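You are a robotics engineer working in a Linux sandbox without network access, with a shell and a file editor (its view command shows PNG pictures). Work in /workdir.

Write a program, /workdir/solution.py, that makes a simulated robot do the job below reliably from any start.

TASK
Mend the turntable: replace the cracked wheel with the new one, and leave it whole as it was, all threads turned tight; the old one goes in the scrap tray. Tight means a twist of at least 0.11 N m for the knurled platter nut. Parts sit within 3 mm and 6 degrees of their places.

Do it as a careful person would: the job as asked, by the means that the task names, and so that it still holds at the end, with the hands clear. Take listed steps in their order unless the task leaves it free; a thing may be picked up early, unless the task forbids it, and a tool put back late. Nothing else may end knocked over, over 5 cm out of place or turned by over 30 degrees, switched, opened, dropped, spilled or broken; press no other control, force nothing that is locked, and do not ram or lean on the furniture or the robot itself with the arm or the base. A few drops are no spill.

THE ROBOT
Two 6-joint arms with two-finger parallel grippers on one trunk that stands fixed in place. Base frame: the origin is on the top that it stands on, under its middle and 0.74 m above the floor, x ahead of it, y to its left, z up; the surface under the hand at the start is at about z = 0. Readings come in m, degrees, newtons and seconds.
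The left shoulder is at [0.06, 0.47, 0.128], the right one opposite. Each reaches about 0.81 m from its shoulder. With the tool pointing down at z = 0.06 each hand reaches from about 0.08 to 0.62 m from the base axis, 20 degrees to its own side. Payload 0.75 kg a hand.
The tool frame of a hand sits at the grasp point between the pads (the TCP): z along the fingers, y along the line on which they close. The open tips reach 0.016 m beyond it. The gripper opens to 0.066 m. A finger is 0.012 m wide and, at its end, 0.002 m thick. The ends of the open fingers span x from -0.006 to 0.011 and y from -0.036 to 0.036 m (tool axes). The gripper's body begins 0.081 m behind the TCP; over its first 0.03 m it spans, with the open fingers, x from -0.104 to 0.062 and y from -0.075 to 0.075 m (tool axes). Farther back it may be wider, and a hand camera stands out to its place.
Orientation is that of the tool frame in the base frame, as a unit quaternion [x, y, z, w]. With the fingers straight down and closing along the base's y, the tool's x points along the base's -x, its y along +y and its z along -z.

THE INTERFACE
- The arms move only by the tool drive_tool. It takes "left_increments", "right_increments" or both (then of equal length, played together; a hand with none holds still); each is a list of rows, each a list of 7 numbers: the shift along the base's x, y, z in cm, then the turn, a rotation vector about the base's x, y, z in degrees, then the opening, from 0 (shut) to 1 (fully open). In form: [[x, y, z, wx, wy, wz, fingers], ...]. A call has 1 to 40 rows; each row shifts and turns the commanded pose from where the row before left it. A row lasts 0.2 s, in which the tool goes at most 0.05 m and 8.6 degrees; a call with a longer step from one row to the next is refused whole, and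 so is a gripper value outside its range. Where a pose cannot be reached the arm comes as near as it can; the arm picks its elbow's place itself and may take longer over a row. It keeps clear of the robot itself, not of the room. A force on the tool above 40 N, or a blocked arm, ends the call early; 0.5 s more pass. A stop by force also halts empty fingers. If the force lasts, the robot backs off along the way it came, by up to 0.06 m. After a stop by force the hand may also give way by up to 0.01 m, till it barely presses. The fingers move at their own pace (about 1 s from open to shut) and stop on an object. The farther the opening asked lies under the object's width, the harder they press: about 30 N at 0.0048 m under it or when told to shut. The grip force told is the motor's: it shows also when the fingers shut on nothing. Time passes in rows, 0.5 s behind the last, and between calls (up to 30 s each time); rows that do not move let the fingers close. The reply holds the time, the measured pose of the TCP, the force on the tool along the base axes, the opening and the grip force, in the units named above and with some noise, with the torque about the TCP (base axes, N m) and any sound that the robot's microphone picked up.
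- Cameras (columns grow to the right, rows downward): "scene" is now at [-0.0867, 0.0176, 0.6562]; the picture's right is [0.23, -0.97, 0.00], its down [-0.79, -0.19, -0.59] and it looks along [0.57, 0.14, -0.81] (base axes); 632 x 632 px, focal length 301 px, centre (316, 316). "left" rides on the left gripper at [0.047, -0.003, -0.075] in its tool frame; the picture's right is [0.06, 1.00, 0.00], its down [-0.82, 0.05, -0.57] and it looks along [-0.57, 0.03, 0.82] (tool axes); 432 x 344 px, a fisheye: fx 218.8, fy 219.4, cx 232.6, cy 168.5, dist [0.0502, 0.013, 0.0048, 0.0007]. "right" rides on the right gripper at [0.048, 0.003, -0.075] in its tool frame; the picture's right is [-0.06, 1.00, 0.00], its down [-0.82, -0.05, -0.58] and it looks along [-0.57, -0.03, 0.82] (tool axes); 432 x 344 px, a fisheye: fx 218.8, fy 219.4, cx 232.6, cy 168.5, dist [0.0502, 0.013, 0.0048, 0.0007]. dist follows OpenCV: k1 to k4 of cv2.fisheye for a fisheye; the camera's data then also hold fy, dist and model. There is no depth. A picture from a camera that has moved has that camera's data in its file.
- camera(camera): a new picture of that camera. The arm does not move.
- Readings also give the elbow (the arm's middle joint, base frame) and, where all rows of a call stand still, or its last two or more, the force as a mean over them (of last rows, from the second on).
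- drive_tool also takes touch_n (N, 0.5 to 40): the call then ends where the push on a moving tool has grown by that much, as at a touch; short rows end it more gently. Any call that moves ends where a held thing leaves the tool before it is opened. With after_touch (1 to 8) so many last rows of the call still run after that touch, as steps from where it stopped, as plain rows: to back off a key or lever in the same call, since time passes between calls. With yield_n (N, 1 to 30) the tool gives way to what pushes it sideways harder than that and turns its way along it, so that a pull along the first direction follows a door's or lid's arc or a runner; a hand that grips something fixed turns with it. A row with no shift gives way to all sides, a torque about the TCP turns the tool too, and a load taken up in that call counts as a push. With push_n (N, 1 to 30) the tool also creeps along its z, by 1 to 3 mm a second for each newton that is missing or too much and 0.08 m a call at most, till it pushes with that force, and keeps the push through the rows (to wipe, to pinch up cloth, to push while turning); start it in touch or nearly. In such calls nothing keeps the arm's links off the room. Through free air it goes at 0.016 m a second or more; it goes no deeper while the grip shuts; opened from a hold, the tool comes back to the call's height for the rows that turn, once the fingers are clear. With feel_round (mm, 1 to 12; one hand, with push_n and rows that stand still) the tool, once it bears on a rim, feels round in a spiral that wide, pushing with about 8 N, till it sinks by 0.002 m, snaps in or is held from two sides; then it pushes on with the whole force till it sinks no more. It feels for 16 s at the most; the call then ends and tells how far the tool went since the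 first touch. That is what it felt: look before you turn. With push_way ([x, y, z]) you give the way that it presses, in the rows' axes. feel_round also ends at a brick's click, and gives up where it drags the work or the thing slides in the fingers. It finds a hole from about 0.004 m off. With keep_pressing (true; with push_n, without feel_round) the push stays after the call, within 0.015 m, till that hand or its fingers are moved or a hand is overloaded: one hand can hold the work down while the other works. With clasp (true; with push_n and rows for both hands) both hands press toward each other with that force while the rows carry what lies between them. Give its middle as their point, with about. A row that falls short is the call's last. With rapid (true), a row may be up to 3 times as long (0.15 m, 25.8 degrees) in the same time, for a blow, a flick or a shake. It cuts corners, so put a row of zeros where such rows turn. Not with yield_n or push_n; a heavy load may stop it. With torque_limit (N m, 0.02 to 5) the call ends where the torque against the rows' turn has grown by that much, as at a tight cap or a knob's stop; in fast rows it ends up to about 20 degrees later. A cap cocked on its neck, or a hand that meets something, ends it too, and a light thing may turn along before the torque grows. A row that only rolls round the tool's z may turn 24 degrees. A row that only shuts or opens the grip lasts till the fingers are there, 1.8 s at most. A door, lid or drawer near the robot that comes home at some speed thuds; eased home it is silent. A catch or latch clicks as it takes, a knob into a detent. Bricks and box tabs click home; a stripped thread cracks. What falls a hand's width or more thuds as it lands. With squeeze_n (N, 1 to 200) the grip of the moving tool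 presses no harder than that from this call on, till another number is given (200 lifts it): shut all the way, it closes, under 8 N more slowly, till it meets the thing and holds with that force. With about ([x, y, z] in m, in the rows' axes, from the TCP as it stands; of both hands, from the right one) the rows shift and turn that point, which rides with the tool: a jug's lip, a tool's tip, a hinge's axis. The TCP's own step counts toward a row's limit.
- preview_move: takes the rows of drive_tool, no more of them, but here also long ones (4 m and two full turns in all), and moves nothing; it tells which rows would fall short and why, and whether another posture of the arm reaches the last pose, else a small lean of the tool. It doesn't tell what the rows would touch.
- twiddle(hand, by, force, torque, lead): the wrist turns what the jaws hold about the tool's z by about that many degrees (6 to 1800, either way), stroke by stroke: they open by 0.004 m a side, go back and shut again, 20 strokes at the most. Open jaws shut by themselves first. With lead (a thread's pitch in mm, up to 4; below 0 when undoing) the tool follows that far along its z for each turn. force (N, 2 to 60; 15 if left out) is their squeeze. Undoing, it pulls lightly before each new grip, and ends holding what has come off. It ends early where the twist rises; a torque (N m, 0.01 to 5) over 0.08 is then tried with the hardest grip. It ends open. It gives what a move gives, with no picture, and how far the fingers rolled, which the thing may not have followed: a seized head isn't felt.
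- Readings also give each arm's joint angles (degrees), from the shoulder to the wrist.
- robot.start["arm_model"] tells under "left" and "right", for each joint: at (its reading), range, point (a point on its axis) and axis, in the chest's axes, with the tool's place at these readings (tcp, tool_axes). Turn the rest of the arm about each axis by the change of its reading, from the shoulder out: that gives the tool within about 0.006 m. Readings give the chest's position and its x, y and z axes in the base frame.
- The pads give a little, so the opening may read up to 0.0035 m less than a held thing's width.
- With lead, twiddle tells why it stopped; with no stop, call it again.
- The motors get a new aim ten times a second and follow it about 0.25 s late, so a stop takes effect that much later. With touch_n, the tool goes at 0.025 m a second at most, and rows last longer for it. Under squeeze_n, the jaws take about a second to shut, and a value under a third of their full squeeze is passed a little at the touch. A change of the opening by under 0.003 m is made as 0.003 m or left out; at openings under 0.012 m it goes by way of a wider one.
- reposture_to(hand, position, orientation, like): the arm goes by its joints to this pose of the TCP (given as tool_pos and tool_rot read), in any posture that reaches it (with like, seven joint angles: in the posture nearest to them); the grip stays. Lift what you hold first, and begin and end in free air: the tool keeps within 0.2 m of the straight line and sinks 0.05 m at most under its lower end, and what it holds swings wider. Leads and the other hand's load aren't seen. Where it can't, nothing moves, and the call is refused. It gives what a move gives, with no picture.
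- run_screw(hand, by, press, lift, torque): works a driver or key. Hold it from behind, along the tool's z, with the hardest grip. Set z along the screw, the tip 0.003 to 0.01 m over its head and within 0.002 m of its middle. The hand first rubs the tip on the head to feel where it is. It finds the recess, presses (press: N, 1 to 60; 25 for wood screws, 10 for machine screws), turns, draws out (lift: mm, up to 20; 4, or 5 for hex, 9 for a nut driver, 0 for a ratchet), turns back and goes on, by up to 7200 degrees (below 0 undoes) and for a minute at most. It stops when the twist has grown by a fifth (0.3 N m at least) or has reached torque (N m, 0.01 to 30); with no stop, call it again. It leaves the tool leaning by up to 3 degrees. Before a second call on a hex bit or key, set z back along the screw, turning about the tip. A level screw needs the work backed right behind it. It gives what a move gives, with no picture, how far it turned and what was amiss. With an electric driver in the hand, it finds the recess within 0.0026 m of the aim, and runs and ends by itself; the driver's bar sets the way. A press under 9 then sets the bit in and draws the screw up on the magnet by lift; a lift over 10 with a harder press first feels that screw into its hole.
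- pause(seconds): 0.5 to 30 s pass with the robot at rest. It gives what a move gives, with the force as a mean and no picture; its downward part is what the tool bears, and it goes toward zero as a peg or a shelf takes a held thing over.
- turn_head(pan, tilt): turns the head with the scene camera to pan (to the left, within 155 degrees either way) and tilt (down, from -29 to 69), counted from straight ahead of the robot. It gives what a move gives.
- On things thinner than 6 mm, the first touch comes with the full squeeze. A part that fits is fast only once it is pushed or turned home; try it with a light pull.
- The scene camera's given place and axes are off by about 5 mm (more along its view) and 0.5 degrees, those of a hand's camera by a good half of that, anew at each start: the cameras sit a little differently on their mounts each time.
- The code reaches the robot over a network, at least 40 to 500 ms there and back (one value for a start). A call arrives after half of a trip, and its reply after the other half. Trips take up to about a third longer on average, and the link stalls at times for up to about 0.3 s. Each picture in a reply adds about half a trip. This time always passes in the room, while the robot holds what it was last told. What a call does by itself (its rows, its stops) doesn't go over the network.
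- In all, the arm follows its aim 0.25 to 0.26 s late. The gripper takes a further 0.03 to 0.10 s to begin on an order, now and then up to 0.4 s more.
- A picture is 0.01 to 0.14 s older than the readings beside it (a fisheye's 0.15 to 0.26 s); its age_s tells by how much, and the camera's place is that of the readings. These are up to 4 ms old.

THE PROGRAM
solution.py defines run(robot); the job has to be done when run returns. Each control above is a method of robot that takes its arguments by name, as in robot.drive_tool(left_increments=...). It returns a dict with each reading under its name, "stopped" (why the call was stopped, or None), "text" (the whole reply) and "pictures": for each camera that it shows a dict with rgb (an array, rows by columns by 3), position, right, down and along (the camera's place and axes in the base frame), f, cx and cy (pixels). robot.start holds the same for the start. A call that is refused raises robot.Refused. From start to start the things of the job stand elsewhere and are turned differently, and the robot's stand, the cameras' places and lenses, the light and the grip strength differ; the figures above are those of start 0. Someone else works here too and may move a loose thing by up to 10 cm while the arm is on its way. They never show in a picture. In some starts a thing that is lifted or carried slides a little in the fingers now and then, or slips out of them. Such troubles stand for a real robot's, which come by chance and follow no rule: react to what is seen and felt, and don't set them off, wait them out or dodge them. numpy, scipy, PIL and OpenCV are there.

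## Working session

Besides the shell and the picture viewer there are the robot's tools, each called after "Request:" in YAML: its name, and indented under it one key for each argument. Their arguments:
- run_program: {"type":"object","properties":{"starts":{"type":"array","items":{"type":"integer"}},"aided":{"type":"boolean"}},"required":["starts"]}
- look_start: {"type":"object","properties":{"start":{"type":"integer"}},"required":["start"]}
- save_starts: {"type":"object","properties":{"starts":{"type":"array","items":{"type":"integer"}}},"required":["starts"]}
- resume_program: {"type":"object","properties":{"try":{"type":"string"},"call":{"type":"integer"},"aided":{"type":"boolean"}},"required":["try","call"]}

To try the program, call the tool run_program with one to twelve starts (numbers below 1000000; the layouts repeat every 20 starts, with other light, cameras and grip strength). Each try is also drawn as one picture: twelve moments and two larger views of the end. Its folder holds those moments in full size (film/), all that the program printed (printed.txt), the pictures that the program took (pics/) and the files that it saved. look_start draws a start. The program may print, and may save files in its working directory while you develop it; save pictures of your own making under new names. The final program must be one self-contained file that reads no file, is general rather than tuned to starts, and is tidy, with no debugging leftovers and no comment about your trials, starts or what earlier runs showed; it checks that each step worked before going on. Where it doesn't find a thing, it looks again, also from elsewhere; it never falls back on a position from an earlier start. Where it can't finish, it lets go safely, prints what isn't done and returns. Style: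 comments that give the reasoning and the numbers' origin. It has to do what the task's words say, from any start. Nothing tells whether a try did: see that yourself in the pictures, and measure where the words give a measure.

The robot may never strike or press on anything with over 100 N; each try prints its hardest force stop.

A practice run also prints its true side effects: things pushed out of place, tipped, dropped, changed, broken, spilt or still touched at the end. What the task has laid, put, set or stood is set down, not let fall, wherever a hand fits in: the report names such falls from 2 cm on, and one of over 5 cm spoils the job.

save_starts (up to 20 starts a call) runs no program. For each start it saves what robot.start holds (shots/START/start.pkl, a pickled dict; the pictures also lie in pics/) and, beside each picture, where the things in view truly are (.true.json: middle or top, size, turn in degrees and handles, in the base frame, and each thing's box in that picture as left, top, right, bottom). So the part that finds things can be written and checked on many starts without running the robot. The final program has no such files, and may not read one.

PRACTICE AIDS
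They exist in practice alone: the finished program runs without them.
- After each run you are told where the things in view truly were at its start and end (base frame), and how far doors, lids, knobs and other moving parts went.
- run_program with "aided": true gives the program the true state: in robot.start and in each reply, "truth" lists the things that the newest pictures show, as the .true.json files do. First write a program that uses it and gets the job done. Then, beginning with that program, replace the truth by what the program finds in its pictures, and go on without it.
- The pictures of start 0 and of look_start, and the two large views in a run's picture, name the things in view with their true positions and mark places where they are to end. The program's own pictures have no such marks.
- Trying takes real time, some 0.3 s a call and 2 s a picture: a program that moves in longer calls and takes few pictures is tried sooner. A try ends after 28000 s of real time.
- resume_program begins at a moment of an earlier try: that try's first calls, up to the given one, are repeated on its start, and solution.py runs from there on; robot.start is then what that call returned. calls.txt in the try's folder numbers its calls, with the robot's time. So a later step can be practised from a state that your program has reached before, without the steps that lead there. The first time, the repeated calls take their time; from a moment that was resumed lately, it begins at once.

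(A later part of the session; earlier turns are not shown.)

```bash
cd /workdir && cat src/e_job.py src/z_debug.py dev/build.py
```

```text
# ----------------------------------------------------------------------------------------- the job

MAP_STEP = 0.005
# The hand's bulk from the robot's description, in tool axes: the camera, the corners of the rail,
# and the box on the far side.
HAND_BODY = MM * np.array([(62, 0, -68), (30, 75, -81), (30, -75, -81), (-30, 75, -81), (-30, -75, -81),
                           (-104, 25, -90), (-104, -25, -90)])
FINGER_FLANK = MM * np.array([(-3, 2, 16), (8, 2, 16), (15, 19, -23), (-17, 19, -23), (24, 40, -50), (-26, 40, -50)])
# The same as a body of revolution: radius, and height above the fingertips.
HAND_PROFILE = [(0.045, 0.0), (0.065, 0.035), (0.085, 0.065), (0.12, 0.082)]
ROOM = 0.016  # the fingers open by this much more than a part is wide


class Job:
    def __init__(self, robot):
        self.robot = robot
        self.left, self.right = Hand(robot, "left"), Hand(robot, "right")
        self.gains = self.case = self.tray = self.bare = self.tall = None
        self.seated = {"nut", "platter", "cap", "cracked wheel"}
        self.loose = {}  # where the parts stand that are neither seated nor held
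        self.seats = {}  # where each part was seen to sit, in the case's frame

    # ---- the surroundings

    def overview(self):
        data = self.robot.camera(camera="scene")["pictures"]["scene"]
        if self.gains is None:
            self.gains = colour_gains(Picture(data))
        return Picture(data, self.gains)

    def survey(self):
        """With the arms out of the way, find the case, the tray, the bare table and what stands tall."""
        for hand in (self.left, self.right):
            self.withdraw(hand)
        picture = self.overview()
        self.case = find_case(picture, self.case)
        if self.case is None:
            raise Trouble("the turntable is not in sight")
        self.tray = find_tray(picture, self.case)
        points = grid(WORK_LOW, WORK_HIGH, 0.0, MAP_STEP)
        colours, seen = picture.from_above(points)
        taken = ndimage.binary_opening(~(is_table(colours) & seen), np.ones((2, 2)))
        hidden = behind_case(points, picture.camera[:3, 3], self.case)
        self.bare = ndimage.distance_transform_edt(~np.pad(taken | hidden, 1, constant_values=True))[1:-1, 1:-1] * MAP_STEP
        # Whatever else is wider than a wheel is the leaflet, the robot or the table's end.
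        tall = ndimage.binary_closing(taken & ~hidden, iterations=2)
        if self.tray is not None:
            tall &= beyond_box(points, self.tray, TRAY_HALF) > 0.03
        self.tall = ndimage.distance_transform_edt(~ndimage.binary_opening(tall, np.ones((11, 11)))) * MAP_STEP
        return picture

    def on_map(self, values, points):
        cells = (points[..., :2] - WORK_LOW) / MAP_STEP
        return ndimage.map_coordinates(values, np.moveaxis(cells, -1, 0), order=1, mode="nearest")

    def obstacles(self, points, but=None):
        """For each low thing on the table, the points' level distance from it and its top's height."""
        spindle = norm((points - place(self.case, PLATTER.seat))[..., :2])
        strip = (CASE_HALF[0] - 0.015 - TONE_ARM_X) / 2
        tone_arm = self.case @ pose([TONE_ARM_X + strip, 0, 0])
        things = [(beyond_box(points, self.case, CASE_HALF), DECK_Z),
                  (beyond_box(points, tone_arm, [strip, DECK_HALF[1]]), TONE_ARM_Z),
                  (spindle - 0.005, SPINDLE_TIP_Z)]
        if self.tray is not None:
            things.append((beyond_box(points, self.tray, TRAY_HALF), TRAY_RIM_Z))
        for part in (NUT, PLATTER, CAP, OLD_WHEEL, NEW_WHEEL):
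            spot = self.spot(part)
            if spot is not None and part is not but:
                away = norm((points - spot)[..., :2])
                things.append((away - part.width / 2, spot[2] + part.height))
                things.append((away - part.radius, spot[2] + min(part.height, MAT_Z)))
        return things

    def spot(self, part):
        return place(self.case, part.seat) if part.name in self.seated else self.loose.get(part.name)

    def free_spot(self, part, hands, near):
        """A bare place for a part, in upright reach of the hands and with room for them."""
        points = grid(WORK_LOW, WORK_HIGH, 0.0, MAP_STEP)
        room = np.minimum(self.bare + 0.02, self.tall - 0.03)
        for distance, _ in self.obstacles(points, but=part):
            room = np.minimum(room, distance)
        cost = norm((points - near)[..., :2]) + 10 * np.maximum(max(part.radius + 0.04, 0.08) - room, 0)
        cost += 3 * np.maximum(0.12 - points[..., 0], 0)  # what slips near the table's edge may roll off
        for hand in hands:
            reach = norm((points - hand.shoulder)[..., :2])
            cost += 10 * np.maximum(np.maximum(reach - 0.555, 0.24 - reach), 0)
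        return points.reshape(-1, 3)[cost.argmin()]

    def best_yaw(self, hand, part, position):
        """The yaw that leaves the hand most room round a part, with the wrist rolled least."""
        bulk = np.concatenate([HAND_BODY] + on_fingers(FINGER_FLANK, part.width + ROOM))
        lean = hand.lean_for(position)

        def merit(roll):
            points = place(hand.stance(position, hand.azimuth(position) + roll), bulk)
            gaps = [np.maximum(distance, points[:, 2] - top) for distance, top in self.obstacles(points, but=part)
                    if top > position[2] - TIPS]
            # The leaflet leans back by about a third of its height.
            gap = np.min(gaps + [self.on_map(self.tall, points) + points[:, 2] / 3 - 0.01])
            uneven = part.width * np.sin(np.radians(lean)) * abs(np.sin(np.radians(roll)))
            return min(gap, 0.02) - 2 * uneven - abs(roll) * 2e-5

        return hand.azimuth(position) + max(range(-150, 151, 10), key=merit)

    # ---- moving about

    def travel(self, hand, position, yaw, lean=0.0):
        """Go to a pose, passing 2 cm over whatever lies on the way."""
        here = hand.position
        speed = 0.10 if hand.held else 0.18
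        if norm((position - here)[:2]) < 0.02 and abs(wrap(yaw - hand.yaw)) < 10:
            return hand.arrive(position, yaw, lean, speed=speed)
        profile = HAND_PROFILE + ([(hand.held.radius + 0.02, -hand.held.tips)] if hand.held else [])
        tops = [top - above for distance, top in self.obstacles(np.linspace(here, position, 60))
                for radius, above in profile if distance.min() < radius]
        z = max(max(tops, default=0.0) + TIPS + 0.02, position[2] + 0.02)
        stops = [(at_height(here, z), hand.yaw, hand.lean)] if here[2] < z - 0.003 else []
        if z > position[2] + 0.025:
            stops.append((at_height(position, z), yaw, lean))
        return hand.arrive(position, yaw, lean, stops, speed)

    def withdraw(self, hand):
        """Lift a hand and take it to the side, ahead of its shoulder."""
        rest = hand.shoulder + [0.25, 0.0, 0.12]
        if norm(hand.position - rest) > 0.02:
            lift = [(at_height(hand.position, 0.18), hand.yaw, hand.lean)] if hand.position[2] < 0.17 else []
            hand.drive(hand.path(*lift, (rest, 0.0, 0.0), speed=0.2))

    # ---- looking

    def see_case(self, hand):
        """Look at the case, and put both its pose and the hand's right. Returns the picture."""
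        picture = hand.look()
        camera = inverse(self.case) @ picture.camera
        fit = fit_outlines([(picture, case_outlines("platter" in self.seated))], camera,
                           (0.01,) * 3 + (3,) * 3, (32, 20, 12, 7, 4, 2), camera[:3, 3])
        if fit.points < 60:
            raise Trouble("the turntable is not where it was")
        seen = fit.camera @ inverse(hand.mount)
        hand.learn(seen)
        axes = upright(hand.tool @ inverse(seen))[:3, :3]
        self.case = pose(hand.position - axes @ seen[:3, 3], axes)
        picture.camera = self.case @ fit.camera
        return picture

    def on_case(self, spot):
        return spot[2] > DECK_Z / 2

    def see_part(self, hand, part):
        """Look at a part that is not held, and return where it stands."""
        if part.name in self.seated:
            self.see_case(hand)
            return self.spot(part)
        spot = self.spot(part)
        if self.on_case(spot):
            local = place(inverse(self.case), spot)
            picture = self.see_case(hand)
            spot, doubt = place(self.case, local), 0.0005
        else:
            picture, doubt = hand.look(), 0.003
        found = candidates(picture, part, spot[2], spot - 0.2, spot + 0.2, 0.004 if part is PLATTER else 0.0015)
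        for guess, _ in sorted(found, key=lambda candidate: norm(candidate[0] - spot)):
            seen = fit_part(picture, part, pose(guess), (0.005, 0.005, doubt, 1, 1, 0.01), (10, 6, 4, 2, 2))
            if seen is not None:
                self.loose[part.name] = seen[:3, 3]
                return seen[:3, 3]
        raise Trouble(f"the {part.name} is not where it was")

    def see_held(self, hand, picture):
        seen = fit_part(picture, hand.held, picture.camera @ inverse(hand.mount) @ hand.hold,
                        (0.002, 0.002, 0.002, 0.5, 0.5, 0.01))
        if seen is None:
            raise Trouble(f"the {hand.held.name} is not as it was in the fingers")
        hand.hold = hand.mount @ inverse(picture.camera) @ seen

    # ---- handling

    def grip_point(self, part, spot, yaw):
        """The tool's position for taking a part: 2 mm aside puts it on the middle of the pads."""
        return spot + (part.tips + TIPS) * UP + (0.0005 if part is NUT else 0.002) * toward(yaw)

    def seat_yaw(self, part):
        """At the pin the hand's box points across the case, away from the other hand."""
        if part in (NUT, PLATTER):
            return self.left.azimuth(place(self.case, part.seat))
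        return heading(self.case[:3, 1])

    def reach_round(self, hand, part, yaw=None):
        """Bring the open fingers round a part, looking as they come nearer."""
        hand.open(part.width + ROOM)
        over = (part.height - part.tips + 0.012) * UP
        spot = self.spot(part)
        for look in range(6):
            if yaw is None or (look and not self.on_case(spot) and norm((spot - hand.position)[:2]) > 0.02):
                yaw = self.best_yaw(hand, part, self.grip_point(part, spot, 0))
            aim = self.grip_point(part, spot, yaw)
            self.travel(hand, aim + over + (0.015 * UP if look == 0 else 0), yaw)
            spot = self.see_part(hand, part)
            aim = self.grip_point(part, spot, yaw)
            if norm((aim - hand.position)[:2]) < 0.003 and hand.tool[2, 2] < -np.cos(np.radians(1 + hand.lean_for(aim))):
                break
        hand.creep(aim + 0.003 * UP)
        spot = self.see_part(hand, part)
        hand.creep(self.grip_point(part, spot, yaw), within=0.0008)
        return spot

    def grip(self, hand, part, spot):
        hand.open(0)
        if abs(hand.width - part.width + 0.0015) > 0.003:
            raise Trouble(f"the fingers missed the {part.name}")
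        hand.held, hand.hold = part, inverse(hand.tool) @ pose(spot)
        hand.hold[1, 3] = 0.0  # the fingers centre it
        if part.name in self.seated:
            self.see_held(hand, self.see_case(hand))
            self.seats[part.name] = place(inverse(self.case) @ hand.tool, hand.hold[:3, 3])
        else:
            self.see_held(hand, hand.look())

    def lift(self, hand, height):
        hand.move(hand.position + height * UP, speed=0.04)
        self.seated.discard(hand.held.name)
        self.loose.pop(hand.held.name, None)

    def over(self, hand, spot, yaw):
        """The tool's position that puts the held part on a spot."""
        return spot - hand.stance(spot + TIPS * UP, yaw)[:3, :3] @ hand.hold[:3, 3]

    def let_go(self, hand):
        part = hand.held
        hand.relax()
        hand.open(part.width + ROOM / 2)
        hand.held = None
        hand.move(hand.position + (part.height - part.tips + 0.015) * UP, speed=0.05)

    def set_down(self, hand, spot, yaw=None):
        part = hand.held
        if yaw is None:
            yaw = self.best_yaw(hand, part, self.grip_point(part, spot, 0))
        aim = self.over(hand, spot, yaw)
        self.travel(hand, aim + 0.010 * UP, yaw)
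        if not hand.feel(aim - 0.015 * UP):
            raise Trouble(f"nothing takes the {part.name}'s weight")
        self.loose[part.name] = at_height(place(hand.tool, hand.hold[:3, 3]), spot[2])
        self.let_go(hand)

    # ---- the steps

    def prepare(self):
        self.robot.turn_head(pan=10, tilt=56)
        picture = self.survey()
        for hand in (self.left, self.right):
            hand.calibrate()
        found = [c for c in candidates(picture, NEW_WHEEL, 0.0, WORK_LOW, WORK_HIGH, 0.002)
                 if self.on_map(self.tall, c[0][None])[0] > 0.01 and beyond_box(c[0], self.case, CASE_HALF) > 0.01]
        if found:
            self.loose[NEW_WHEEL.name] = max(found, key=lambda c: c[1])[0]

    def roll(self, hand, by, step=24.0, **options):
        """Turn the wrist alone, anticlockwise from above."""
        count = int(np.ceil(abs(by) / step - 1e-9))
        before = hand.angles[5]
        axis = -hand.chain.forward(hand.goal + hand.way * hand.FRICTION)[0][:3, 2]
        stopped = hand.play([[0, 0, 0, *(axis * by / count)]] * count, **options)
        turned = (hand.angles[5] - before) * hand.chain.forward(hand.angles)[1][5, 5]
        hand.goal = np.r_[hand.goal[:5], hand.angles[5]]
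        hand.yaw = heading(-hand.tool[:3, 0])
        return stopped, turned

    def wrist_roll(self, hand):
        return wrap(heading(-hand.tool[:3, 0]) - hand.azimuth(hand.position))

    def unscrew(self):
        hand = self.left
        self.travel(hand, self.spot(NUT) + 0.075 * UP, self.seat_yaw(NUT))
        self.see_case(hand)
        spot = self.reach_round(hand, NUT, self.seat_yaw(NUT))
        self.grip(hand, NUT, spot)
        hand.held = None
        turned = 0.0
        for stroke in range(14):
            hand.open(NUT.width + 0.008)
            if stroke >= 5:
                hand.arrive(self.grip_point(NUT, self.spot(NUT) + turned / 360 * MM * UP, hand.yaw), hand.yaw)
            self.roll(hand, -162 - self.wrist_roll(hand))
            hand.open(0)
            turned += self.roll(hand, 162 - self.wrist_roll(hand))[1]
            if stroke >= 4 and not hand.feel(hand.position + 0.02 * UP, short=0.004, step=0.004):
                hand.held = NUT
                self.seated.discard(NUT.name)
                return
            if stroke >= 4:
                hand.relax()
        raise Trouble("the nut does not come off")

    def remove_nut(self):
        self.unscrew()
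        self.set_down(self.left, self.nut_spot)

    def remove_platter(self):
        hand = self.left
        yaw = self.seat_yaw(PLATTER)
        self.grip(hand, PLATTER, self.reach_round(hand, PLATTER, yaw))
        self.lift(hand, SPINDLE_TIP_Z - PLATTER.seat[2] + 0.02)
        self.set_down(hand, self.platter_spot, yaw)

    def plan(self):
        middle = place(self.case, PLATTER.seat)
        self.platter_spot = self.free_spot(PLATTER, [self.left], self.left.shoulder + [0.28, 0.0, 0.0])
        self.loose[PLATTER.name] = self.platter_spot
        seated, self.seated = self.seated, set()
        self.nut_spot = self.free_spot(NUT, [self.left], (middle + self.left.shoulder) / 2)
        self.seated = seated
        del self.loose[PLATTER.name]

    def brace(self):
        """Press the right hand's shut fingers on the deck: the case is lighter than the cap's hold."""
        hand = self.right
        local = np.array([0.038, -0.035, DECK_Z])

        def aim(height):
            tip = place(self.case, local) + height * UP
            yaw = hand.azimuth(tip)
            lean = max(35.0, hand.lean_for(tip + 0.01 * UP) + 1)
            return tip - hand.stance(tip, yaw, lean)[:3, :3] @ [0.008, 0, TIPS], yaw, lean

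        hand.open(FULL_OPENING)
        self.travel(hand, *aim(0.075))
        self.see_case(hand)
        hand.open(0)
        hand.arrive(*aim(0.012))
        if not hand.feel(aim(-0.015)[0]):
            raise Trouble("the right hand does not meet the deck")
        for _ in range(5):
            missing = 28 * UP - hand.force
            if missing[2] < 3:
                break
            hand.push(-0.6 * missing)

    def remove_cap(self):
        hand = self.left
        self.withdraw(hand)
        self.brace()
        self.grip(hand, CAP, self.reach_round(hand, CAP, self.seat_yaw(CAP)))
        z = hand.position[2]
        for _ in range(12):
            hand.push(4 * UP)
            if hand.position[2] > z + 0.015:
                break
        hand.relax()
        self.lift(hand, 0.01)
        self.right.relax()
        self.withdraw(self.right)
        self.set_down(hand, place(self.case, [-0.085, 0.04, DECK_Z]), hand.yaw)

    def steps(self):
        return [self.prepare, self.plan, self.remove_nut, self.remove_platter, self.remove_cap]


import pickle, base64, traceback, os
np.set_printoptions(precision=2, suppress=True, linewidth=220)
PARTS = {p.name: p for p in (NUT, PLATTER, CAP, OLD_WHEEL, NEW_WHEEL)}
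TRACE = open('trace.txt', 'w')
def note(*a):
    print(*a, file=TRACE, flush=True)
class Proxy:
    def __init__(s, robot, n):
        s.robot, s.n, s.start, s.Refused, s.job, s.truth = robot, n, robot.start, robot.Refused, None, {}
    def __getattr__(s, name):
        def f(**kw):
            r = getattr(s.robot, name)(**kw); s.n += 1
            who = [x.name for x in traceback.extract_stack()[:-1] if x.name not in ('play', 'call', 'drive', 'run', 'w', '<module>')][-3:]
            if name == 'camera':
                note(f"{s.n:4d} cam {kw['camera']} {'/'.join(who)}")
                for t in r.get('truth', []):
                    if 'centre' in t and t['name'] != 'service leaflet':
                        v = (tuple(t['centre']), t.get('yaw'), t.get('tilt'))
                        if s.truth.get(t['name']) != v: note('        TRUTH', t['name'], *v)
                        s.truth[t['name']] = v
                return r
            k = 'right' if 'right_increments' in kw or kw.get('hand') == 'right' else 'left'
            ex = [l for l in r['text'].split('\n') if l and not l.startswith(('left', 'right', 'chest', 'head', 'time'))]
            o = {a: b for a, b in kw.items() if 'increments' not in a}
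            note(f"{s.n:4d} {r['time']:6.1f} {k[0].upper()} {'/'.join(who)} n={len(kw.get(k + '_increments', []))} p={np.array(r[k+'_tool_pos'])*1000} F={r[k+'_force']} Tz={r[k+'_torque'][2]} w={r[k+'_grip_width']*1000:.1f} q6={r[k+'_joint angles'][6]}", o or '', r['stopped'] or '', ex or '')
            return r
        return f
def wrap_method(cls, name, after):
    f = getattr(cls, name)
    def w(self, *a, **k):
        r = f(self, *a, **k); after(self, r, *a, **k); return r
    setattr(cls, name, w)
_fit = fit_outlines
FITS = []
def fit_outlines(views, camera, spread, reaches, pivot=(0, 0, 0)):
    r = _fit(views, camera, spread, reaches, pivot)
    note('        fit', r.points, round(r.share, 2), 'moved', (inverse(r.camera) @ np.r_[pivot, 1] - inverse(camera) @ np.r_[pivot, 1])[:3] * 1000, turn_vector(r.camera[:3, :3] @ camera[:3, :3].T))
    p, o = views[-1]; sc = 2
    im = cv2.resize(np.clip(p.rgb[:, :, ::-1], 0, 255).astype(np.uint8), None, fx=sc, fy=sc, interpolation=cv2.INTER_CUBIC)
    for ol in o(r.camera[:3, 3]):
        for u in (p.pixels(ol.points, r.camera) + .5) * sc - .5:
            if np.abs(u).max() < 5000: cv2.circle(im, (int(round(u[0])), int(round(u[1]))), 1, (255, 0, 255), -1)
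        for u in (find_edges(p, r.camera, ol, 2)[1] + .5) * sc - .5: cv2.circle(im, (int(round(u[0])), int(round(u[1]))), 1, (0, 255, 0), -1)
    FITS.append(1); cv2.imwrite(f'fit_{PROXY[0].n:04d}_{len(FITS):03d}.jpg', im)
    return r
PROXY = []
LOOKS = {}
wrap_method(Hand, 'look', lambda h, r: LOOKS.__setitem__(PROXY[0].n, dict(side=h.side, camera=r.camera.copy(), mount=h.mount, gains=h.gains, width=h.width, angles=h.angles, hold=h.hold, case=PROXY[0].job.case)))
wrap_method(Hand, 'creep', lambda h, r, p, **k: note('        creep miss', (p - h.position) * 1000))
wrap_method(Hand, 'feel', lambda h, r, p, **k: note('        feel', r, 'at', h.position * 1000, 'goal', h.tool_at(h.goal)[:3, 3] * 1000))
def _sc(j, r, h):
    t = inverse(j.case) @ h.tool
    note('        case', j.case[:2, 3] * 1000, round(heading(j.case[:3, 0]), 1), 'tool in case', t[:3, 3] * 1000, 'tilt', np.degrees(t[:2, 2]), 'offs', h.offsets, 'rise', round(h.rise * 1000, 1))
wrap_method(Job, 'see_case', _sc)
wrap_method(Job, 'see_part', lambda j, r, h, p: note('        part', p.name, r * 1000, 'in tool', place(inverse(h.tool), r) * 1000))
wrap_method(Job, 'see_held', lambda j, r, h, p: note('        held', h.held.name, h.hold[:3, 3] * 1000, 'tilt', np.degrees(h.hold[:2, 2])))
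def dump(job, i):
    d = dict(i=i, n=job.robot.n, job={k: v for k, v in job.__dict__.items() if k not in ('robot', 'left', 'right')}, start={k: v for k, v in job.robot.start.items() if k not in ('pictures', 'truth')})
    for h in (job.left, job.right):
        d[h.side] = {k: (v.name if k == 'held' and v else v) for k, v in h.__dict__.items() if k not in ('robot', 'chain', 'reply')}
    pickle.dump(d, open(f'state_{i}.pkl', 'wb'))
def run(robot):
    import zlib
    d = pickle.loads(zlib.decompress(base64.b64decode(STATE))) if STATE else None
    P = Proxy(robot, d['n'] if d else 0); PROXY.append(P)
    if d: P.start = d['start']
    job = P.job = Job(P)
    if d:
        job.__dict__.update(d['job'])
        for h in (job.left, job.right):
            h.__dict__.update(d[h.side]); h.held = PARTS.get(h.held)
    try:
        for i, step in enumerate(job.steps()):
            if d and i < d['i']: continue
            if i >= LAST: break
            dump(job, i); note('=====', i, step.__name__, 'call', P.n); print(i, step.__name__, P.n, end='; ')
            step()
        dump(job, i + (i < LAST))
        extra(job)
    except Exception as e:
        note(traceback.format_exc()); print('FAILED', repr(e))
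        try:
            robot.camera(camera='left'); robot.camera(camera='scene')
        except Exception: pass
    pickle.dump(LOOKS, open('looks.pkl', 'wb'))
def extra(job): pass
"""build.py final | build.py [-s state.pkl] [-l last] [-x extra.py]"""
import sys, glob, base64, zlib, argparse, pickle
a=argparse.ArgumentParser(); a.add_argument('mode',nargs='?'); a.add_argument('-s'); a.add_argument('-l',type=int,default=99); a.add_argument('-x'); a=a.parse_args()
src=''.join(open(f).read() for f in sorted(glob.glob('/workdir/src/[a-y]_*.py'))).rstrip()+'\n'
if a.mode!='final':
    st=base64.b64encode(zlib.compress(open(a.s,'rb').read())).decode() if a.s else ''
    src+=open('/workdir/src/z_debug.py').read()+f'STATE={st!r}\nLAST={a.l}\n'+(open(a.x).read() if a.x else '')
    if a.s: print('resume at call',pickle.load(open(a.s,'rb'))['n'])
compile(src,'solution.py','exec'); open('/workdir/solution.py','w').write(src)
```

```bash
cd /workdir && ls runs/ && ls runs/008_start0 | head -80 && cut -c1-260 runs/008_start0/trace.txt
```

```text
002_start0
003_start0
004_start0
005_start0
006_start1
006_start13
006_start2
006_start3
006_start5
006_start8
007_start20
007_start24
007_start26
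007_start31
008_start0
008_start15
008_start16
008_start5
calls.txt
film
film.png
fit_0004_001.jpg
fit_0010_002.jpg
fit_0016_003.jpg
fit_0019_004.jpg
fit_0023_005.jpg
fit_0025_006.jpg
fit_0028_007.jpg
fit_0028_008.jpg
fit_0087_009.jpg
fit_0091_010.jpg
fit_0094_011.jpg
fit_0100_012.jpg
fit_0100_013.jpg
fit_0121_014.jpg
looks.pkl
pics
printed.txt
solution.py
state_0.pkl
state_1.pkl
state_2.pkl
state_3.pkl
state_4.pkl
trace.txt
===== 0 prepare call 0
   1    1.2 L _run_module_as_main/_run_code/prepare n=0 p=[327.8 310.4 247.3] F=[-0.8, 1.7, -0.1] Tz=0.03 w=66.0 q6=30.7 {'pan': 10, 'tilt': 56}  
   2    4.9 L prepare/survey/withdraw n=14 p=[309.5 471.  249.9] F=[4.1, -0.5, 3.0] Tz=0.01 w=66.0 q6=-0.6   
   3    6.9 R prepare/survey/withdraw n=6 p=[ 310.7 -469.4  250.2] F=[6.1, 1.2, 3.3] Tz=-0.02 w=66.0 q6=0.1   
   4 cam scene prepare/survey/overview
        TRUTH turntable case (0.259, 0.189, 0.057) -43.0 0
        TRUTH new wheel (0.234, -0.153, 0.004) 145.0 0
        TRUTH platter (0.24, 0.206, 0.084) -43.0 0
        TRUTH knurled platter nut (0.24, 0.206, 0.113) -43.0 0
        TRUTH scrap tray (0.419, -0.113, 0.011) -56.0 0
        fit 78 0.41 moved [-0.71 -1.22  0.83] [0.   0.   1.24]
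   5    9.9 L prepare/calibrate/open n=1 p=[309.5 471.  249.9] F=[4.3, 0.8, 2.5] Tz=-0.01 w=26.0 q6=0.0   
   6 cam left _run_code/prepare/calibrate
   7   12.3 L prepare/calibrate/open n=1 p=[309.3 471.  249.9] F=[-2.5, -0.7, -2.4] Tz=-0.03 w=46.0 q6=0.0   
   8 cam left _run_code/prepare/calibrate
   9   14.1 L prepare/calibrate/open n=1 p=[309.3 471.  249.9] F=[0.8, -0.1, 1.2] Tz=-0.01 w=66.0 q6=0.0   
  10 cam left _run_code/prepare/calibrate
        fit 329 1.0 moved [-0.28 -2.55 -1.38] [-0.5   0.23 -0.06]
  11   16.2 R prepare/calibrate/open n=1 p=[ 310.1 -469.5  250.1] F=[3.3, -0.2, 1.5] Tz=0.01 w=26.0 q6=0.1   
  12 cam right _run_code/prepare/calibrate
  13   18.2 R prepare/calibrate/open n=1 p=[ 310.  -469.9  250.1] F=[2.6, -0.2, -0.2] Tz=-0.01 w=46.0 q6=0.3   
  14 cam right _run_code/prepare/calibrate
  15   19.9 R prepare/calibrate/open n=1 p=[ 309.4 -469.9  250.2] F=[1.7, -0.8, -0.6] Tz=0.04 w=66.0 q6=0.3   
  16 cam right _run_code/prepare/calibrate
        fit 308 0.93 moved [ 1.77 -1.48 -1.79] [ 0.16  0.53 -0.  ]
===== 1 plan call 16
===== 2 remove_nut call 16
  17   24.9 L unscrew/travel/arrive n=18 p=[236.7 201.4 180.6] F=[0.3, -0.7, 3.7] Tz=0.0 w=66.0 q6=-0.3   
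  18   26.2 L travel/arrive/creep n=2 p=[235.9 200.9 179.4] F=[1.0, 0.0, 1.5] Tz=-0.02 w=66.0 q6=-0.3   
        creep miss [-0.51  0.87  1.2 ]
  19 cam left unscrew/see_case/look
        fit 170 0.71 moved [ 5.52 -2.36 -2.46] [ 0.57  0.5  -0.75]
        case [257.7  191.78] -42.6 tool in case [-23.59  -6.14 178.11] tilt [-0.97  0.56] offs [ 0.    0.1   0.1  -0.43  0.42  0.  ] rise -0.2
  20   28.1 L unscrew/reach_round/open n=1 p=[236.3 201.2 179.4] F=[0.6, -0.9, 3.4] Tz=0.01 w=40.0 q6=0.0   
  21   30.4 L reach_round/travel/arrive n=7 p=[239.2 208.4 168.8] F=[0.3, -0.4, 4.1] Tz=-0.02 w=40.0 q6=-0.7   
  22   31.7 L travel/arrive/creep n=2 p=[238.3 206.8 164.7] F=[0.3, -0.9, 3.7] Tz=-0.01 w=40.0 q6=0.4   
        creep miss [ 0.36 -0.2  -0.79]
  23 cam left see_part/see_case/look
        fit 137 0.64 moved [0.06 0.71 0.48] [-0.02 -0.26 -0.03]
        case [258.41 191.05] -42.5 tool in case [-26.43  -0.19 163.57] tilt [0.23 0.1 ] offs [ 0.    0.1   0.1  -0.45  0.27  0.  ] rise -0.0
        part nut [239.26 208.62 105.6 ] in tool [-0.18  0.13 57.97]
  24   34.4 L unscrew/reach_round/creep n=7 p=[238.8 205.8 129.9] F=[0.4, -0.8, 3.5] Tz=0.0 w=40.0 q6=0.5   
        creep miss [ 0.34  0.37 -0.18]
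  25 cam left see_part/see_case/look
        fit 100 0.51 moved [0.5  0.86 0.31] [ 0.05 -0.33 -0.02]
        case [259.42 190.6 ] -42.5 tool in case [-26.03  -0.91 128.79] tilt [0.37 0.1 ] offs [ 0.    0.1   0.1  -0.51  0.13  0.  ] rise -0.1
        part nut [240.26 208.18 105.6 ] in tool [ 0.31  0.82 23.19]
  26   36.2 L unscrew/reach_round/creep n=2 p=[239.5 205.9 125.5] F=[0.7, -0.1, 3.0] Tz=0.01 w=40.0 q6=0.3   
        creep miss [0.23 0.13 1.2 ]
  27   37.4 L unscrew/grip/open n=1 p=[239.6 205.9 125.4] F=[-1.0, -1.3, 4.2] Tz=0.0 w=22.3 q6=0.1   
  28 cam left grip/see_case/look
        fit 63 0.43 moved [-1.28  0.91  0.31] [-0.41 -0.33 -0.17]
        case [259.16 189.19] -42.3 tool in case [-25.8    0.45 124.36] tilt [0.18 0.32] offs [ 0.    0.1   0.09 -0.37 -0.03  0.  ] rise -0.0
        fit 22 0.85 moved [-0.   -0.14 -0.96] [ 0.04 -0.06  0.  ]
        held nut [ 1.17 -0.06 18.  ] tilt [0.07 0.55]
  29   39.9 L remove_nut/unscrew/open n=1 p=[239.6 206.  125.4] F=[1.4, -0.7, 1.9] Tz=0.03 w=32.4 q6=0.0   
  30   42.2 L remove_nut/unscrew/roll n=7 p=[240.5 208.2 122.7] F=[-2.8, 5.0, -1.5] Tz=0.03 w=32.3 q6=-161.1   
  31   43.4 L remove_nut/unscrew/open n=1 p=[238.5 206.8 122.4] F=[-2.7, 3.3, -0.1] Tz=0.07 w=22.9 q6=-161.3   
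  32   47.1 L remove_nut/unscrew/roll n=14 p=[238.8 207.5 122.8] F=[-1.5, 2.2, 0.7] Tz=-0.1 w=21.3 q6=161.8   
  33   48.3 L remove_nut/unscrew/open n=1 p=[239.1 207.7 122.8] F=[-1.2, 1.7, 0.0] Tz=0.05 w=32.3 q6=162.9   
  34   52.0 L remove_nut/unscrew/roll n=14 p=[238.9 208.2 122.6] F=[-1.9, 3.7, 0.7] Tz=0.05 w=32.3 q6=-161.1   
  35   53.2 L remove_nut/unscrew/open n=1 p=[238.1 207.4 122.6] F=[-2.5, 3.5, -0.3] Tz=0.1 w=22.1 q6=-161.5   
  36   56.8 L remove_nut/unscrew/roll n=14 p=[238.7 207.6 122.8] F=[-2.4, 3.5, 0.4] Tz=-0.05 w=21.3 q6=162.2   
  37   58.5 L remove_nut/unscrew/open n=1 p=[238.7 207.6 122.8] F=[1.2, -1.7, 0.2] Tz=0.07 w=32.3 q6=162.5   
  38   62.1 L remove_nut/unscrew/roll n=14 p=[237.8 209.3 122.6] F=[-3.4, 5.7, -1.7] Tz=-0.01 w=32.3 q6=-161.1   
  39   63.4 L remove_nut/unscrew/open n=1 p=[236.3 208.3 123. ] F=[-3.2, 3.0, 0.5] Tz=0.05 w=22.1 q6=-161.6   
  40   67.0 L remove_nut/unscrew/roll n=14 p=[238.4 209.7 122.8] F=[-4.7, 7.0, 2.7] Tz=-0.02 w=21.5 q6=162.2   
  41   69.0 L remove_nut/unscrew/open n=1 p=[238.4 209.7 122.8] F=[1.1, -1.5, 0.4] Tz=-0.02 w=32.4 q6=162.3   
  42   72.7 L remove_nut/unscrew/roll n=14 p=[239.1 208.1 122.9] F=[-2.1, 4.3, -2.0] Tz=0.0 w=32.4 q6=-160.5   
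  43   73.9 L remove_nut/unscrew/open n=1 p=[237.8 207.4 122.7] F=[-1.4, 2.4, 0.1] Tz=0.03 w=21.5 q6=-160.8   
  44   77.6 L remove_nut/unscrew/roll n=14 p=[238.7 207.7 122.7] F=[-3.6, 5.5, 0.3] Tz=-0.07 w=21.3 q6=162.4   
  45   79.2 L remove_nut/unscrew/open n=1 p=[238.7 207.7 122.7] F=[1.9, -1.7, 0.4] Tz=0.0 w=32.3 q6=162.5   
  46   82.9 L remove_nut/unscrew/roll n=14 p=[238.3 207.8 122.8] F=[-2.3, 3.2, -0.8] Tz=0.02 w=32.3 q6=-160.4   
  47   84.1 L remove_nut/unscrew/open n=1 p=[237.7 207.3 122.7] F=[-2.1, 3.1, 0.9] Tz=0.04 w=21.9 q6=-160.7   
  48   87.7 L remove_nut/unscrew/roll n=14 p=[238.6 208.  122.9] F=[-1.8, 3.6, 0.3] Tz=-0.06 w=21.3 q6=162.3   
  49   89.0 L remove_nut/unscrew/feel n=2 p=[238.7 208.  123. ] F=[4.2, -8.1, -10.7] Tz=0.01 w=21.3 q6=161.6   
  50   90.3 L remove_nut/unscrew/feel n=2 p=[237.1 210.2 123.6] F=[1.7, -2.3, -22.6] Tz=0.0 w=21.3 q6=161.4   
        feel True at [237.9  211.21 122.58] goal [239.4  209.   129.88]
  51   91.3 L remove_nut/unscrew/relax n=1 p=[237.  210.3 123.6] F=[-4.7, 2.8, -3.5] Tz=0.02 w=21.3 q6=161.3   
  52   93.0 L remove_nut/unscrew/open n=1 p=[237.3 209.8 123.6] F=[0.9, -2.2, 2.4] Tz=-0.01 w=32.3 q6=161.3   
  53   95.4 L remove_nut/unscrew/arrive n=8 p=[241.5 206.8 135.9] F=[0.9, -1.1, 3.3] Tz=-0.02 w=32.3 q6=161.0   
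  54   96.6 L unscrew/arrive/creep n=2 p=[238.4 206.7 131.5] F=[0.7, -0.5, 2.7] Tz=0.05 w=32.3 q6=161.4   
        creep miss [ 0.6  -0.51 -0.36]
  55  100.2 L remove_nut/unscrew/roll n=14 p=[239.  205.6 126. ] F=[2.4, -3.4, 0.1] Tz=0.02 w=32.3 q6=-160.7   
  56  101.7 L remove_nut/unscrew/open n=1 p=[240.6 206.7 126.2] F=[2.5, -2.1, 0.8] Tz=-0.01 w=21.5 q6=-161.0   
  57  105.3 L remove_nut/unscrew/roll n=14 p=[238.3 205.6 126.1] F=[1.7, -2.3, 0.3] Tz=0.01 w=21.3 q6=161.4   
  58  106.5 L remove_nut/unscrew/feel n=2 p=[238.3 205.6 126.1] F=[2.7, -2.2, 0.7] Tz=-0.01 w=21.3 q6=161.6   
  59  108.0 L remove_nut/unscrew/feel n=2 p=[237.8 206.7 126.7] F=[1.6, -2.3, -17.2] Tz=0.01 w=21.3 q6=161.7   
        feel True at [238.6  207.7  125.66] goal [239.09 206.6  133.05]
  60  109.0 L remove_nut/unscrew/relax n=1 p=[237.8 206.7 126.6] F=[0.2, 0.0, 3.1] Tz=0.0 w=21.3 q6=162.1   
  61  110.7 L remove_nut/unscrew/open n=1 p=[237.8 206.7 126.6] F=[0.3, -2.1, 0.1] Tz=0.02 w=32.3 q6=162.1   
  62  113.2 L remove_nut/unscrew/arrive n=8 p=[241.1 206.9 135.8] F=[0.4, -0.5, 3.3] Tz=0.0 w=32.3 q6=160.9   
  63  114.4 L unscrew/arrive/creep n=2 p=[239.2 206.1 132.1] F=[1.1, -0.6, 3.0] Tz=-0.01 w=32.3 q6=161.3   
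        creep miss [-0.2   0.09 -0.06]
  64  118.1 L remove_nut/unscrew/roll n=14 p=[238.1 205.3 126.5] F=[4.4, -7.0, 1.3] Tz=-0.01 w=32.3 q6=-161.1   
  65  119.3 L remove_nut/unscrew/open n=1 p=[240.7 207.2 127. ] F=[3.8, 0.1, 0.5] Tz=0.0 w=21.3 q6=-161.2   
  66  122.9 L remove_nut/unscrew/roll n=14 p=[238.1 205.8 127. ] F=[3.1, -2.1, 2.5] Tz=0.01 w=21.3 q6=161.5   
  67  124.2 L remove_nut/unscrew/feel n=2 p=[238.1 205.8 127. ] F=[2.3, -3.7, 1.6] Tz=-0.01 w=21.3 q6=161.6   
  68  125.4 L remove_nut/unscrew/feel n=2 p=[236.5 206.5 135. ] F=[0.4, -0.7, -5.3] Tz=-0.04 w=21.3 q6=162.2   
  69  126.7 L remove_nut/unscrew/feel n=2 p=[236.8 205.8 138.2] F=[0.7, -0.4, -5.4] Tz=-0.03 w=21.3 q6=162.2   
  70  127.9 L remove_nut/unscrew/feel n=2 p=[236.5 206.4 142.1] F=[0.2, -0.5, -4.8] Tz=0.02 w=21.3 q6=162.2   
  71  129.2 L remove_nut/unscrew/feel n=2 p=[237.1 205.5 146. ] F=[0.5, -0.7, -4.9] Tz=0.02 w=21.3 q6=162.2   
        feel False at [237.96 206.45 144.95] goal [238.9  206.8  145.95]
  72  138.0 L set_down/travel/arrive n=40 p=[424.8 322.1 152.5] F=[-6.7, 2.7, -2.3] Tz=0.03 w=21.3 q6=0.4   
  73  141.7 L set_down/travel/arrive n=14 p=[426.  323.9  33.4] F=[1.5, -0.4, 2.1] Tz=0.03 w=21.3 q6=-0.2   
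  74  142.9 L travel/arrive/creep n=2 p=[426.2 322.7  28.8] F=[0.6, 0.0, 3.0] Tz=0.07 w=21.3 q6=-0.2   
        creep miss [0.11 0.67 0.33]
  75  144.1 L remove_nut/set_down/feel n=2 p=[427.2 322.2  25.9] F=[1.2, -0.9, 3.2] Tz=0.04 w=21.3 q6=-0.2   
  76  145.4 L remove_nut/set_down/feel n=2 p=[425.7 322.5  21.5] F=[2.0, -0.3, 1.5] Tz=0.03 w=21.3 q6=-0.2   
  77  146.6 L remove_nut/set_down/feel n=2 p=[425.8 322.9  20.1] F=[1.8, -0.7, 3.3] Tz=0.03 w=21.3 q6=-0.2   
  78  147.9 L remove_nut/set_down/feel n=2 p=[425.8 322.7  17. ] F=[1.7, 0.0, 1.9] Tz=0.05 w=21.3 q6=-0.2   
  79  149.1 L remove_nut/set_down/feel n=2 p=[425.5 322.8  16.5] F=[-2.2, 1.4, 7.6] Tz=0.01 w=21.3 q6=-0.2   
  80  150.4 L remove_nut/set_down/feel n=2 p=[425.7 322.7  16.3] F=[-3.8, 1.7, 15.6] Tz=-0.06 w=21.3 q6=-0.5   
        feel True at [425.44 323.92  15.18] goal [426.1  324.61  11.23]
  81  151.4 L set_down/let_go/relax n=1 p=[426.5 322.6  16.5] F=[6.3, -2.4, 0.7] Tz=0.0 w=21.3 q6=-0.6   
  82  153.5 L set_down/let_go/open n=1 p=[428.1 326.9  16.6] F=[0.6, 2.6, 5.1] Tz=-0.04 w=31.9 q6=-0.7   
  83  155.5 L set_down/let_go/move n=6 p=[426.9 329.9  38.7] F=[0.2, 0.1, -4.8] Tz=-0.05 w=32.3 q6=-0.5   
===== 3 remove_platter call 83
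  84  157.2 L remove_platter/reach_round/open n=1 p=[426.9 329.9  38.7] F=[0.5, 0.4, 0.7] Tz=0.03 w=54.3 q6=-0.5   
  85  162.6 L reach_round/travel/arrive n=23 p=[245.4 202.8 157.2] F=[0.2, -0.8, 4.1] Tz=-0.05 w=54.3 q6=-1.0   
  86  164.1 L travel/arrive/creep n=3 p=[239.6 203.2 148.6] F=[0.6, -0.3, 3.2] Tz=-0.02 w=54.3 q6=-0.2   
        creep miss [0.61 0.89 0.47]
  87 cam left see_part/see_case/look
        TRUTH turntable case (0.256, 0.192, 0.057) -43.0 0
        TRUTH platter (0.237, 0.21, 0.084) 148.0 0
        TRUTH knurled platter nut (0.431, 0.321, 0.007) -134.0 0
        fit 140 0.66 moved [-0.1  -4.88 -3.27] [-0.02  0.31  0.46]
        case [255.07 193.43] -42.8 tool in case [-18.44  -2.08 147.38] tilt [ 0.03 -0.04] offs [ 0.    0.11  0.1  -0.34  0.08  0.  ] rise -0.1
        part platter [235.99 211.09  62.  ] in tool [ 7.88  0.35 85.38]
  88  166.9 L reach_round/travel/arrive n=7 p=[239.1 208.7 139.7] F=[-0.1, -1.4, 3.2] Tz=0.03 w=54.3 q6=-0.3   
  89  168.3 L travel/arrive/creep n=3 p=[235.3 208.7 133.1] F=[1.4, -0.8, 3.1] Tz=-0.02 w=54.3 q6=0.2   
  90  169.5 L travel/arrive/creep n=2 p=[236.6 208.3 133.2] F=[0.9, -1.4, 2.7] Tz=-0.05 w=54.3 q6=0.6   
        creep miss [ 0.03 -0.12  0.99]
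  91 cam left see_part/see_case/look
        fit 121 0.58 moved [ 0.52 -0.19  0.02] [ 0.11  0.11 -0.01]
        case [255.4  193.88] -42.8 tool in case [-24.24  -0.78 132.02] tilt [0.34 0.45] offs [ 0.    0.11  0.1  -0.37  0.12  0.  ] rise -0.1
        part platter [236.31 211.53  62.  ] in tool [ 2.17 -0.26 70.02]
  92  171.9 L remove_platter/reach_round/creep n=5 p=[236.6 208.3 112.2] F=[0.6, 0.1, 3.4] Tz=0.0 w=54.3 q6=0.7   
  93  173.1 L remove_platter/reach_round/creep n=2 p=[236.7 208.3 109.7] F=[0.1, -0.2, 2.7] Tz=0.01 w=54.3 q6=0.7   
        creep miss [0.34 0.07 1.46]
  94 cam left see_part/see_case/look
        fit 98 0.49 moved [0.91 0.21 0.43] [ 0.2  -0.22  0.27]
        case [256.11 193.86] -43.1 tool in case [-24.49  -1.09 108.91] tilt [0.03 0.64] offs [ 0.    0.1   0.1  -0.46  0.07  0.  ] rise 0.2
        part platter [237.12 211.62  62.  ] in tool [ 1.62  0.21 46.92]
  95  174.9 L remove_platter/reach_round/creep n=2 p=[237.2 207.6 109. ] F=[0.1, -0.9, 3.1] Tz=0.06 w=54.3 q6=0.7   
  96  176.2 L remove_platter/reach_round/creep n=2 p=[238.1 209.  108. ] F=[0.5, -0.3, 3.2] Tz=0.04 w=54.3 q6=0.8   
  97  177.4 L remove_platter/reach_round/creep n=2 p=[237.9 209.2 106.3] F=[0.2, 1.0, 1.7] Tz=0.0 w=54.3 q6=1.2   
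  98  178.6 L remove_platter/reach_round/creep n=2 p=[237.4 208.7 106.1] F=[0.1, 0.5, 3.3] Tz=0.06 w=54.3 q6=1.5   
        creep miss [ 0.07 -0.22  1.67]
  99  180.1 L remove_platter/grip/open n=1 p=[237.3 208.6 106.1] F=[-0.6, 1.7, 1.5] Tz=-0.02 w=37.0 q6=1.5   
 100 cam left grip/see_case/look
        fit 84 0.53 moved [ 0.13  0.06 -0.03] [ 0.07 -0.06 -0.19]
        case [256.39 194.05] -42.9 tool in case [-24.25  -0.64 105.31] tilt [0.13 1.28] offs [ 0.    0.1   0.09 -0.5   0.06  0.  ] rise 0.2
        fit 73 0.74 moved [-0.73 -0.1  -0.08] [ 0.05 -0.09 -0.  ]
        held platter [ 1.76 -0.77 43.32] tilt [0.16 1.35]
 101  184.6 L remove_platter/lift/move n=16 p=[236.9 208.5 177.6] F=[-0.3, -0.5, -7.6] Tz=-0.04 w=37.0 q6=0.1   
 102  192.7 L set_down/travel/arrive n=36 p=[341.1 466.4  59.6] F=[1.5, -0.1, 0.9] Tz=-0.01 w=37.0 q6=-57.6   
 103  193.9 L travel/arrive/creep n=2 p=[343.3 467.   53.7] F=[1.1, 0.2, 0.8] Tz=0.05 w=37.0 q6=-55.5   
        creep miss [-0.74  0.58  0.34]
 104  195.2 L remove_platter/set_down/feel n=2 p=[342.4 467.1  51.2] F=[1.1, 0.6, 2.0] Tz=0.06 w=37.0 q6=-55.5   
 105  196.4 L remove_platter/set_down/feel n=2 p=[342.3 467.2  48.5] F=[0.4, -1.2, 2.4] Tz=0.06 w=37.0 q6=-55.5   
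 106  197.7 L remove_platter/set_down/feel n=2 p=[342.8 467.   45.9] F=[1.1, -0.6, 0.8] Tz=0.04 w=37.0 q6=-55.5   
 107  198.9 L remove_platter/set_down/feel n=2 p=[342.6 467.1  43.9] F=[2.0, -1.0, 3.2] Tz=0.03 w=37.0 q6=-55.6   
 108  200.1 L remove_platter/set_down/feel n=2 p=[342.3 467.4  43. ] F=[-4.3, -0.9, 14.4] Tz=0.04 w=36.9 q6=-55.6   
        feel True at [341.33 468.75  42.29] goal [341.63 468.97  39.28]
 109  201.1 L set_down/let_go/relax n=1 p=[341.6 467.5  43.2] F=[7.2, -0.5, -5.3] Tz=0.02 w=36.9 q6=-55.9   
 110  203.2 L set_down/let_go/open n=1 p=[341.5 467.4  43.3] F=[1.5, 0.0, 0.3] Tz=0.05 w=45.9 q6=-55.5   
 111  205.4 L set_down/let_go/move n=7 p=[340.9 467.7  73.1] F=[-0.3, 0.0, -4.7] Tz=-0.03 w=45.9 q6=-55.3   
===== 4 remove_cap call 111
 112  210.1 L _run_code/remove_cap/withdraw n=19 p=[313.5 471.2 249.2] F=[0.9, 1.5, -3.5] Tz=-0.06 w=45.9 q6=0.5   
 113  211.1 R remove_cap/brace/open n=1 p=[ 309.2 -469.7  250.3] F=[4.5, 0.3, 1.7] Tz=0.01 w=66.0 q6=0.3   
 114  218.4 R brace/travel/arrive n=32 p=[263.4 137.9 145.8] F=[0.8, 2.0, 2.9] Tz=0.02 w=66.0 q6=-0.6   
 115  219.9 R travel/arrive/creep n=3 p=[260.8 139.2 143.6] F=[-1.2, -2.6, 1.6] Tz=-0.01 w=66.0 q6=-0.4   
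 116  221.3 R travel/arrive/creep n=3 p=[258.9 141.5 143.6] F=[0.9, 0.6, 3.1] Tz=-0.04 w=66.0 q6=-0.4   
 117  222.7 R travel/arrive/creep n=3 p=[258.9 141.5 143.6] F=[-0.3, 0.2, 1.8] Tz=-0.04 w=66.0 q6=-0.4   
 118  224.2 R travel/arrive/creep n=3 p=[261.4 141.4 143.9] F=[-1.0, -3.4, 0.9] Tz=-0.03 w=66.0 q6=0.3   
 119  225.6 R travel/arrive/creep n=3 p=[259.7 141.7 144. ] F=[0.6, -1.8, 2.0] Tz=0.02 w=66.0 q6=3.4   
 120  227.0 R travel/arrive/creep n=3 p=[259.2 142.3 144.1] F=[-2.3, -8.6, -1.5] Tz=0.07 w=66.0 q6=13.1   
        creep miss [ 0.37 -2.25  6.6 ]
 121 cam right brace/see_case/look
        TRUTH platter (0.34, 0.469, 0.022) 147.0 0
        TRUTH wheel cap (0.179, 0.201, 0.074) -43.0 0
        TRUTH cracked wheel (0.179, 0.201, 0.065) -43.0 0
        fit 37 0.29 moved [-2.6  -5.07 -1.35] [-2.21  0.69 -0.4 ]
Traceback (most recent call last):
  File "solution.py", line 1193, in run
    step()
    ~~~~^^
  File "solution.py", line 1101, in remove_cap
    self.brace()
    ~~~~~~~~~~^^
  File "solution.py", line 1087, in brace
    self.see_case(hand)
    ~~~~~~~~~~~~~^^^^^^
  File "solution.py", line 1147, in w
    r = f(self, *a, **k); after(self, r, *a, **k); return r
  File "solution.py", line 897, in see_case
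    raise Trouble("the turntable is not where it was")
<run_path>.Trouble: the turntable is not where it was
```

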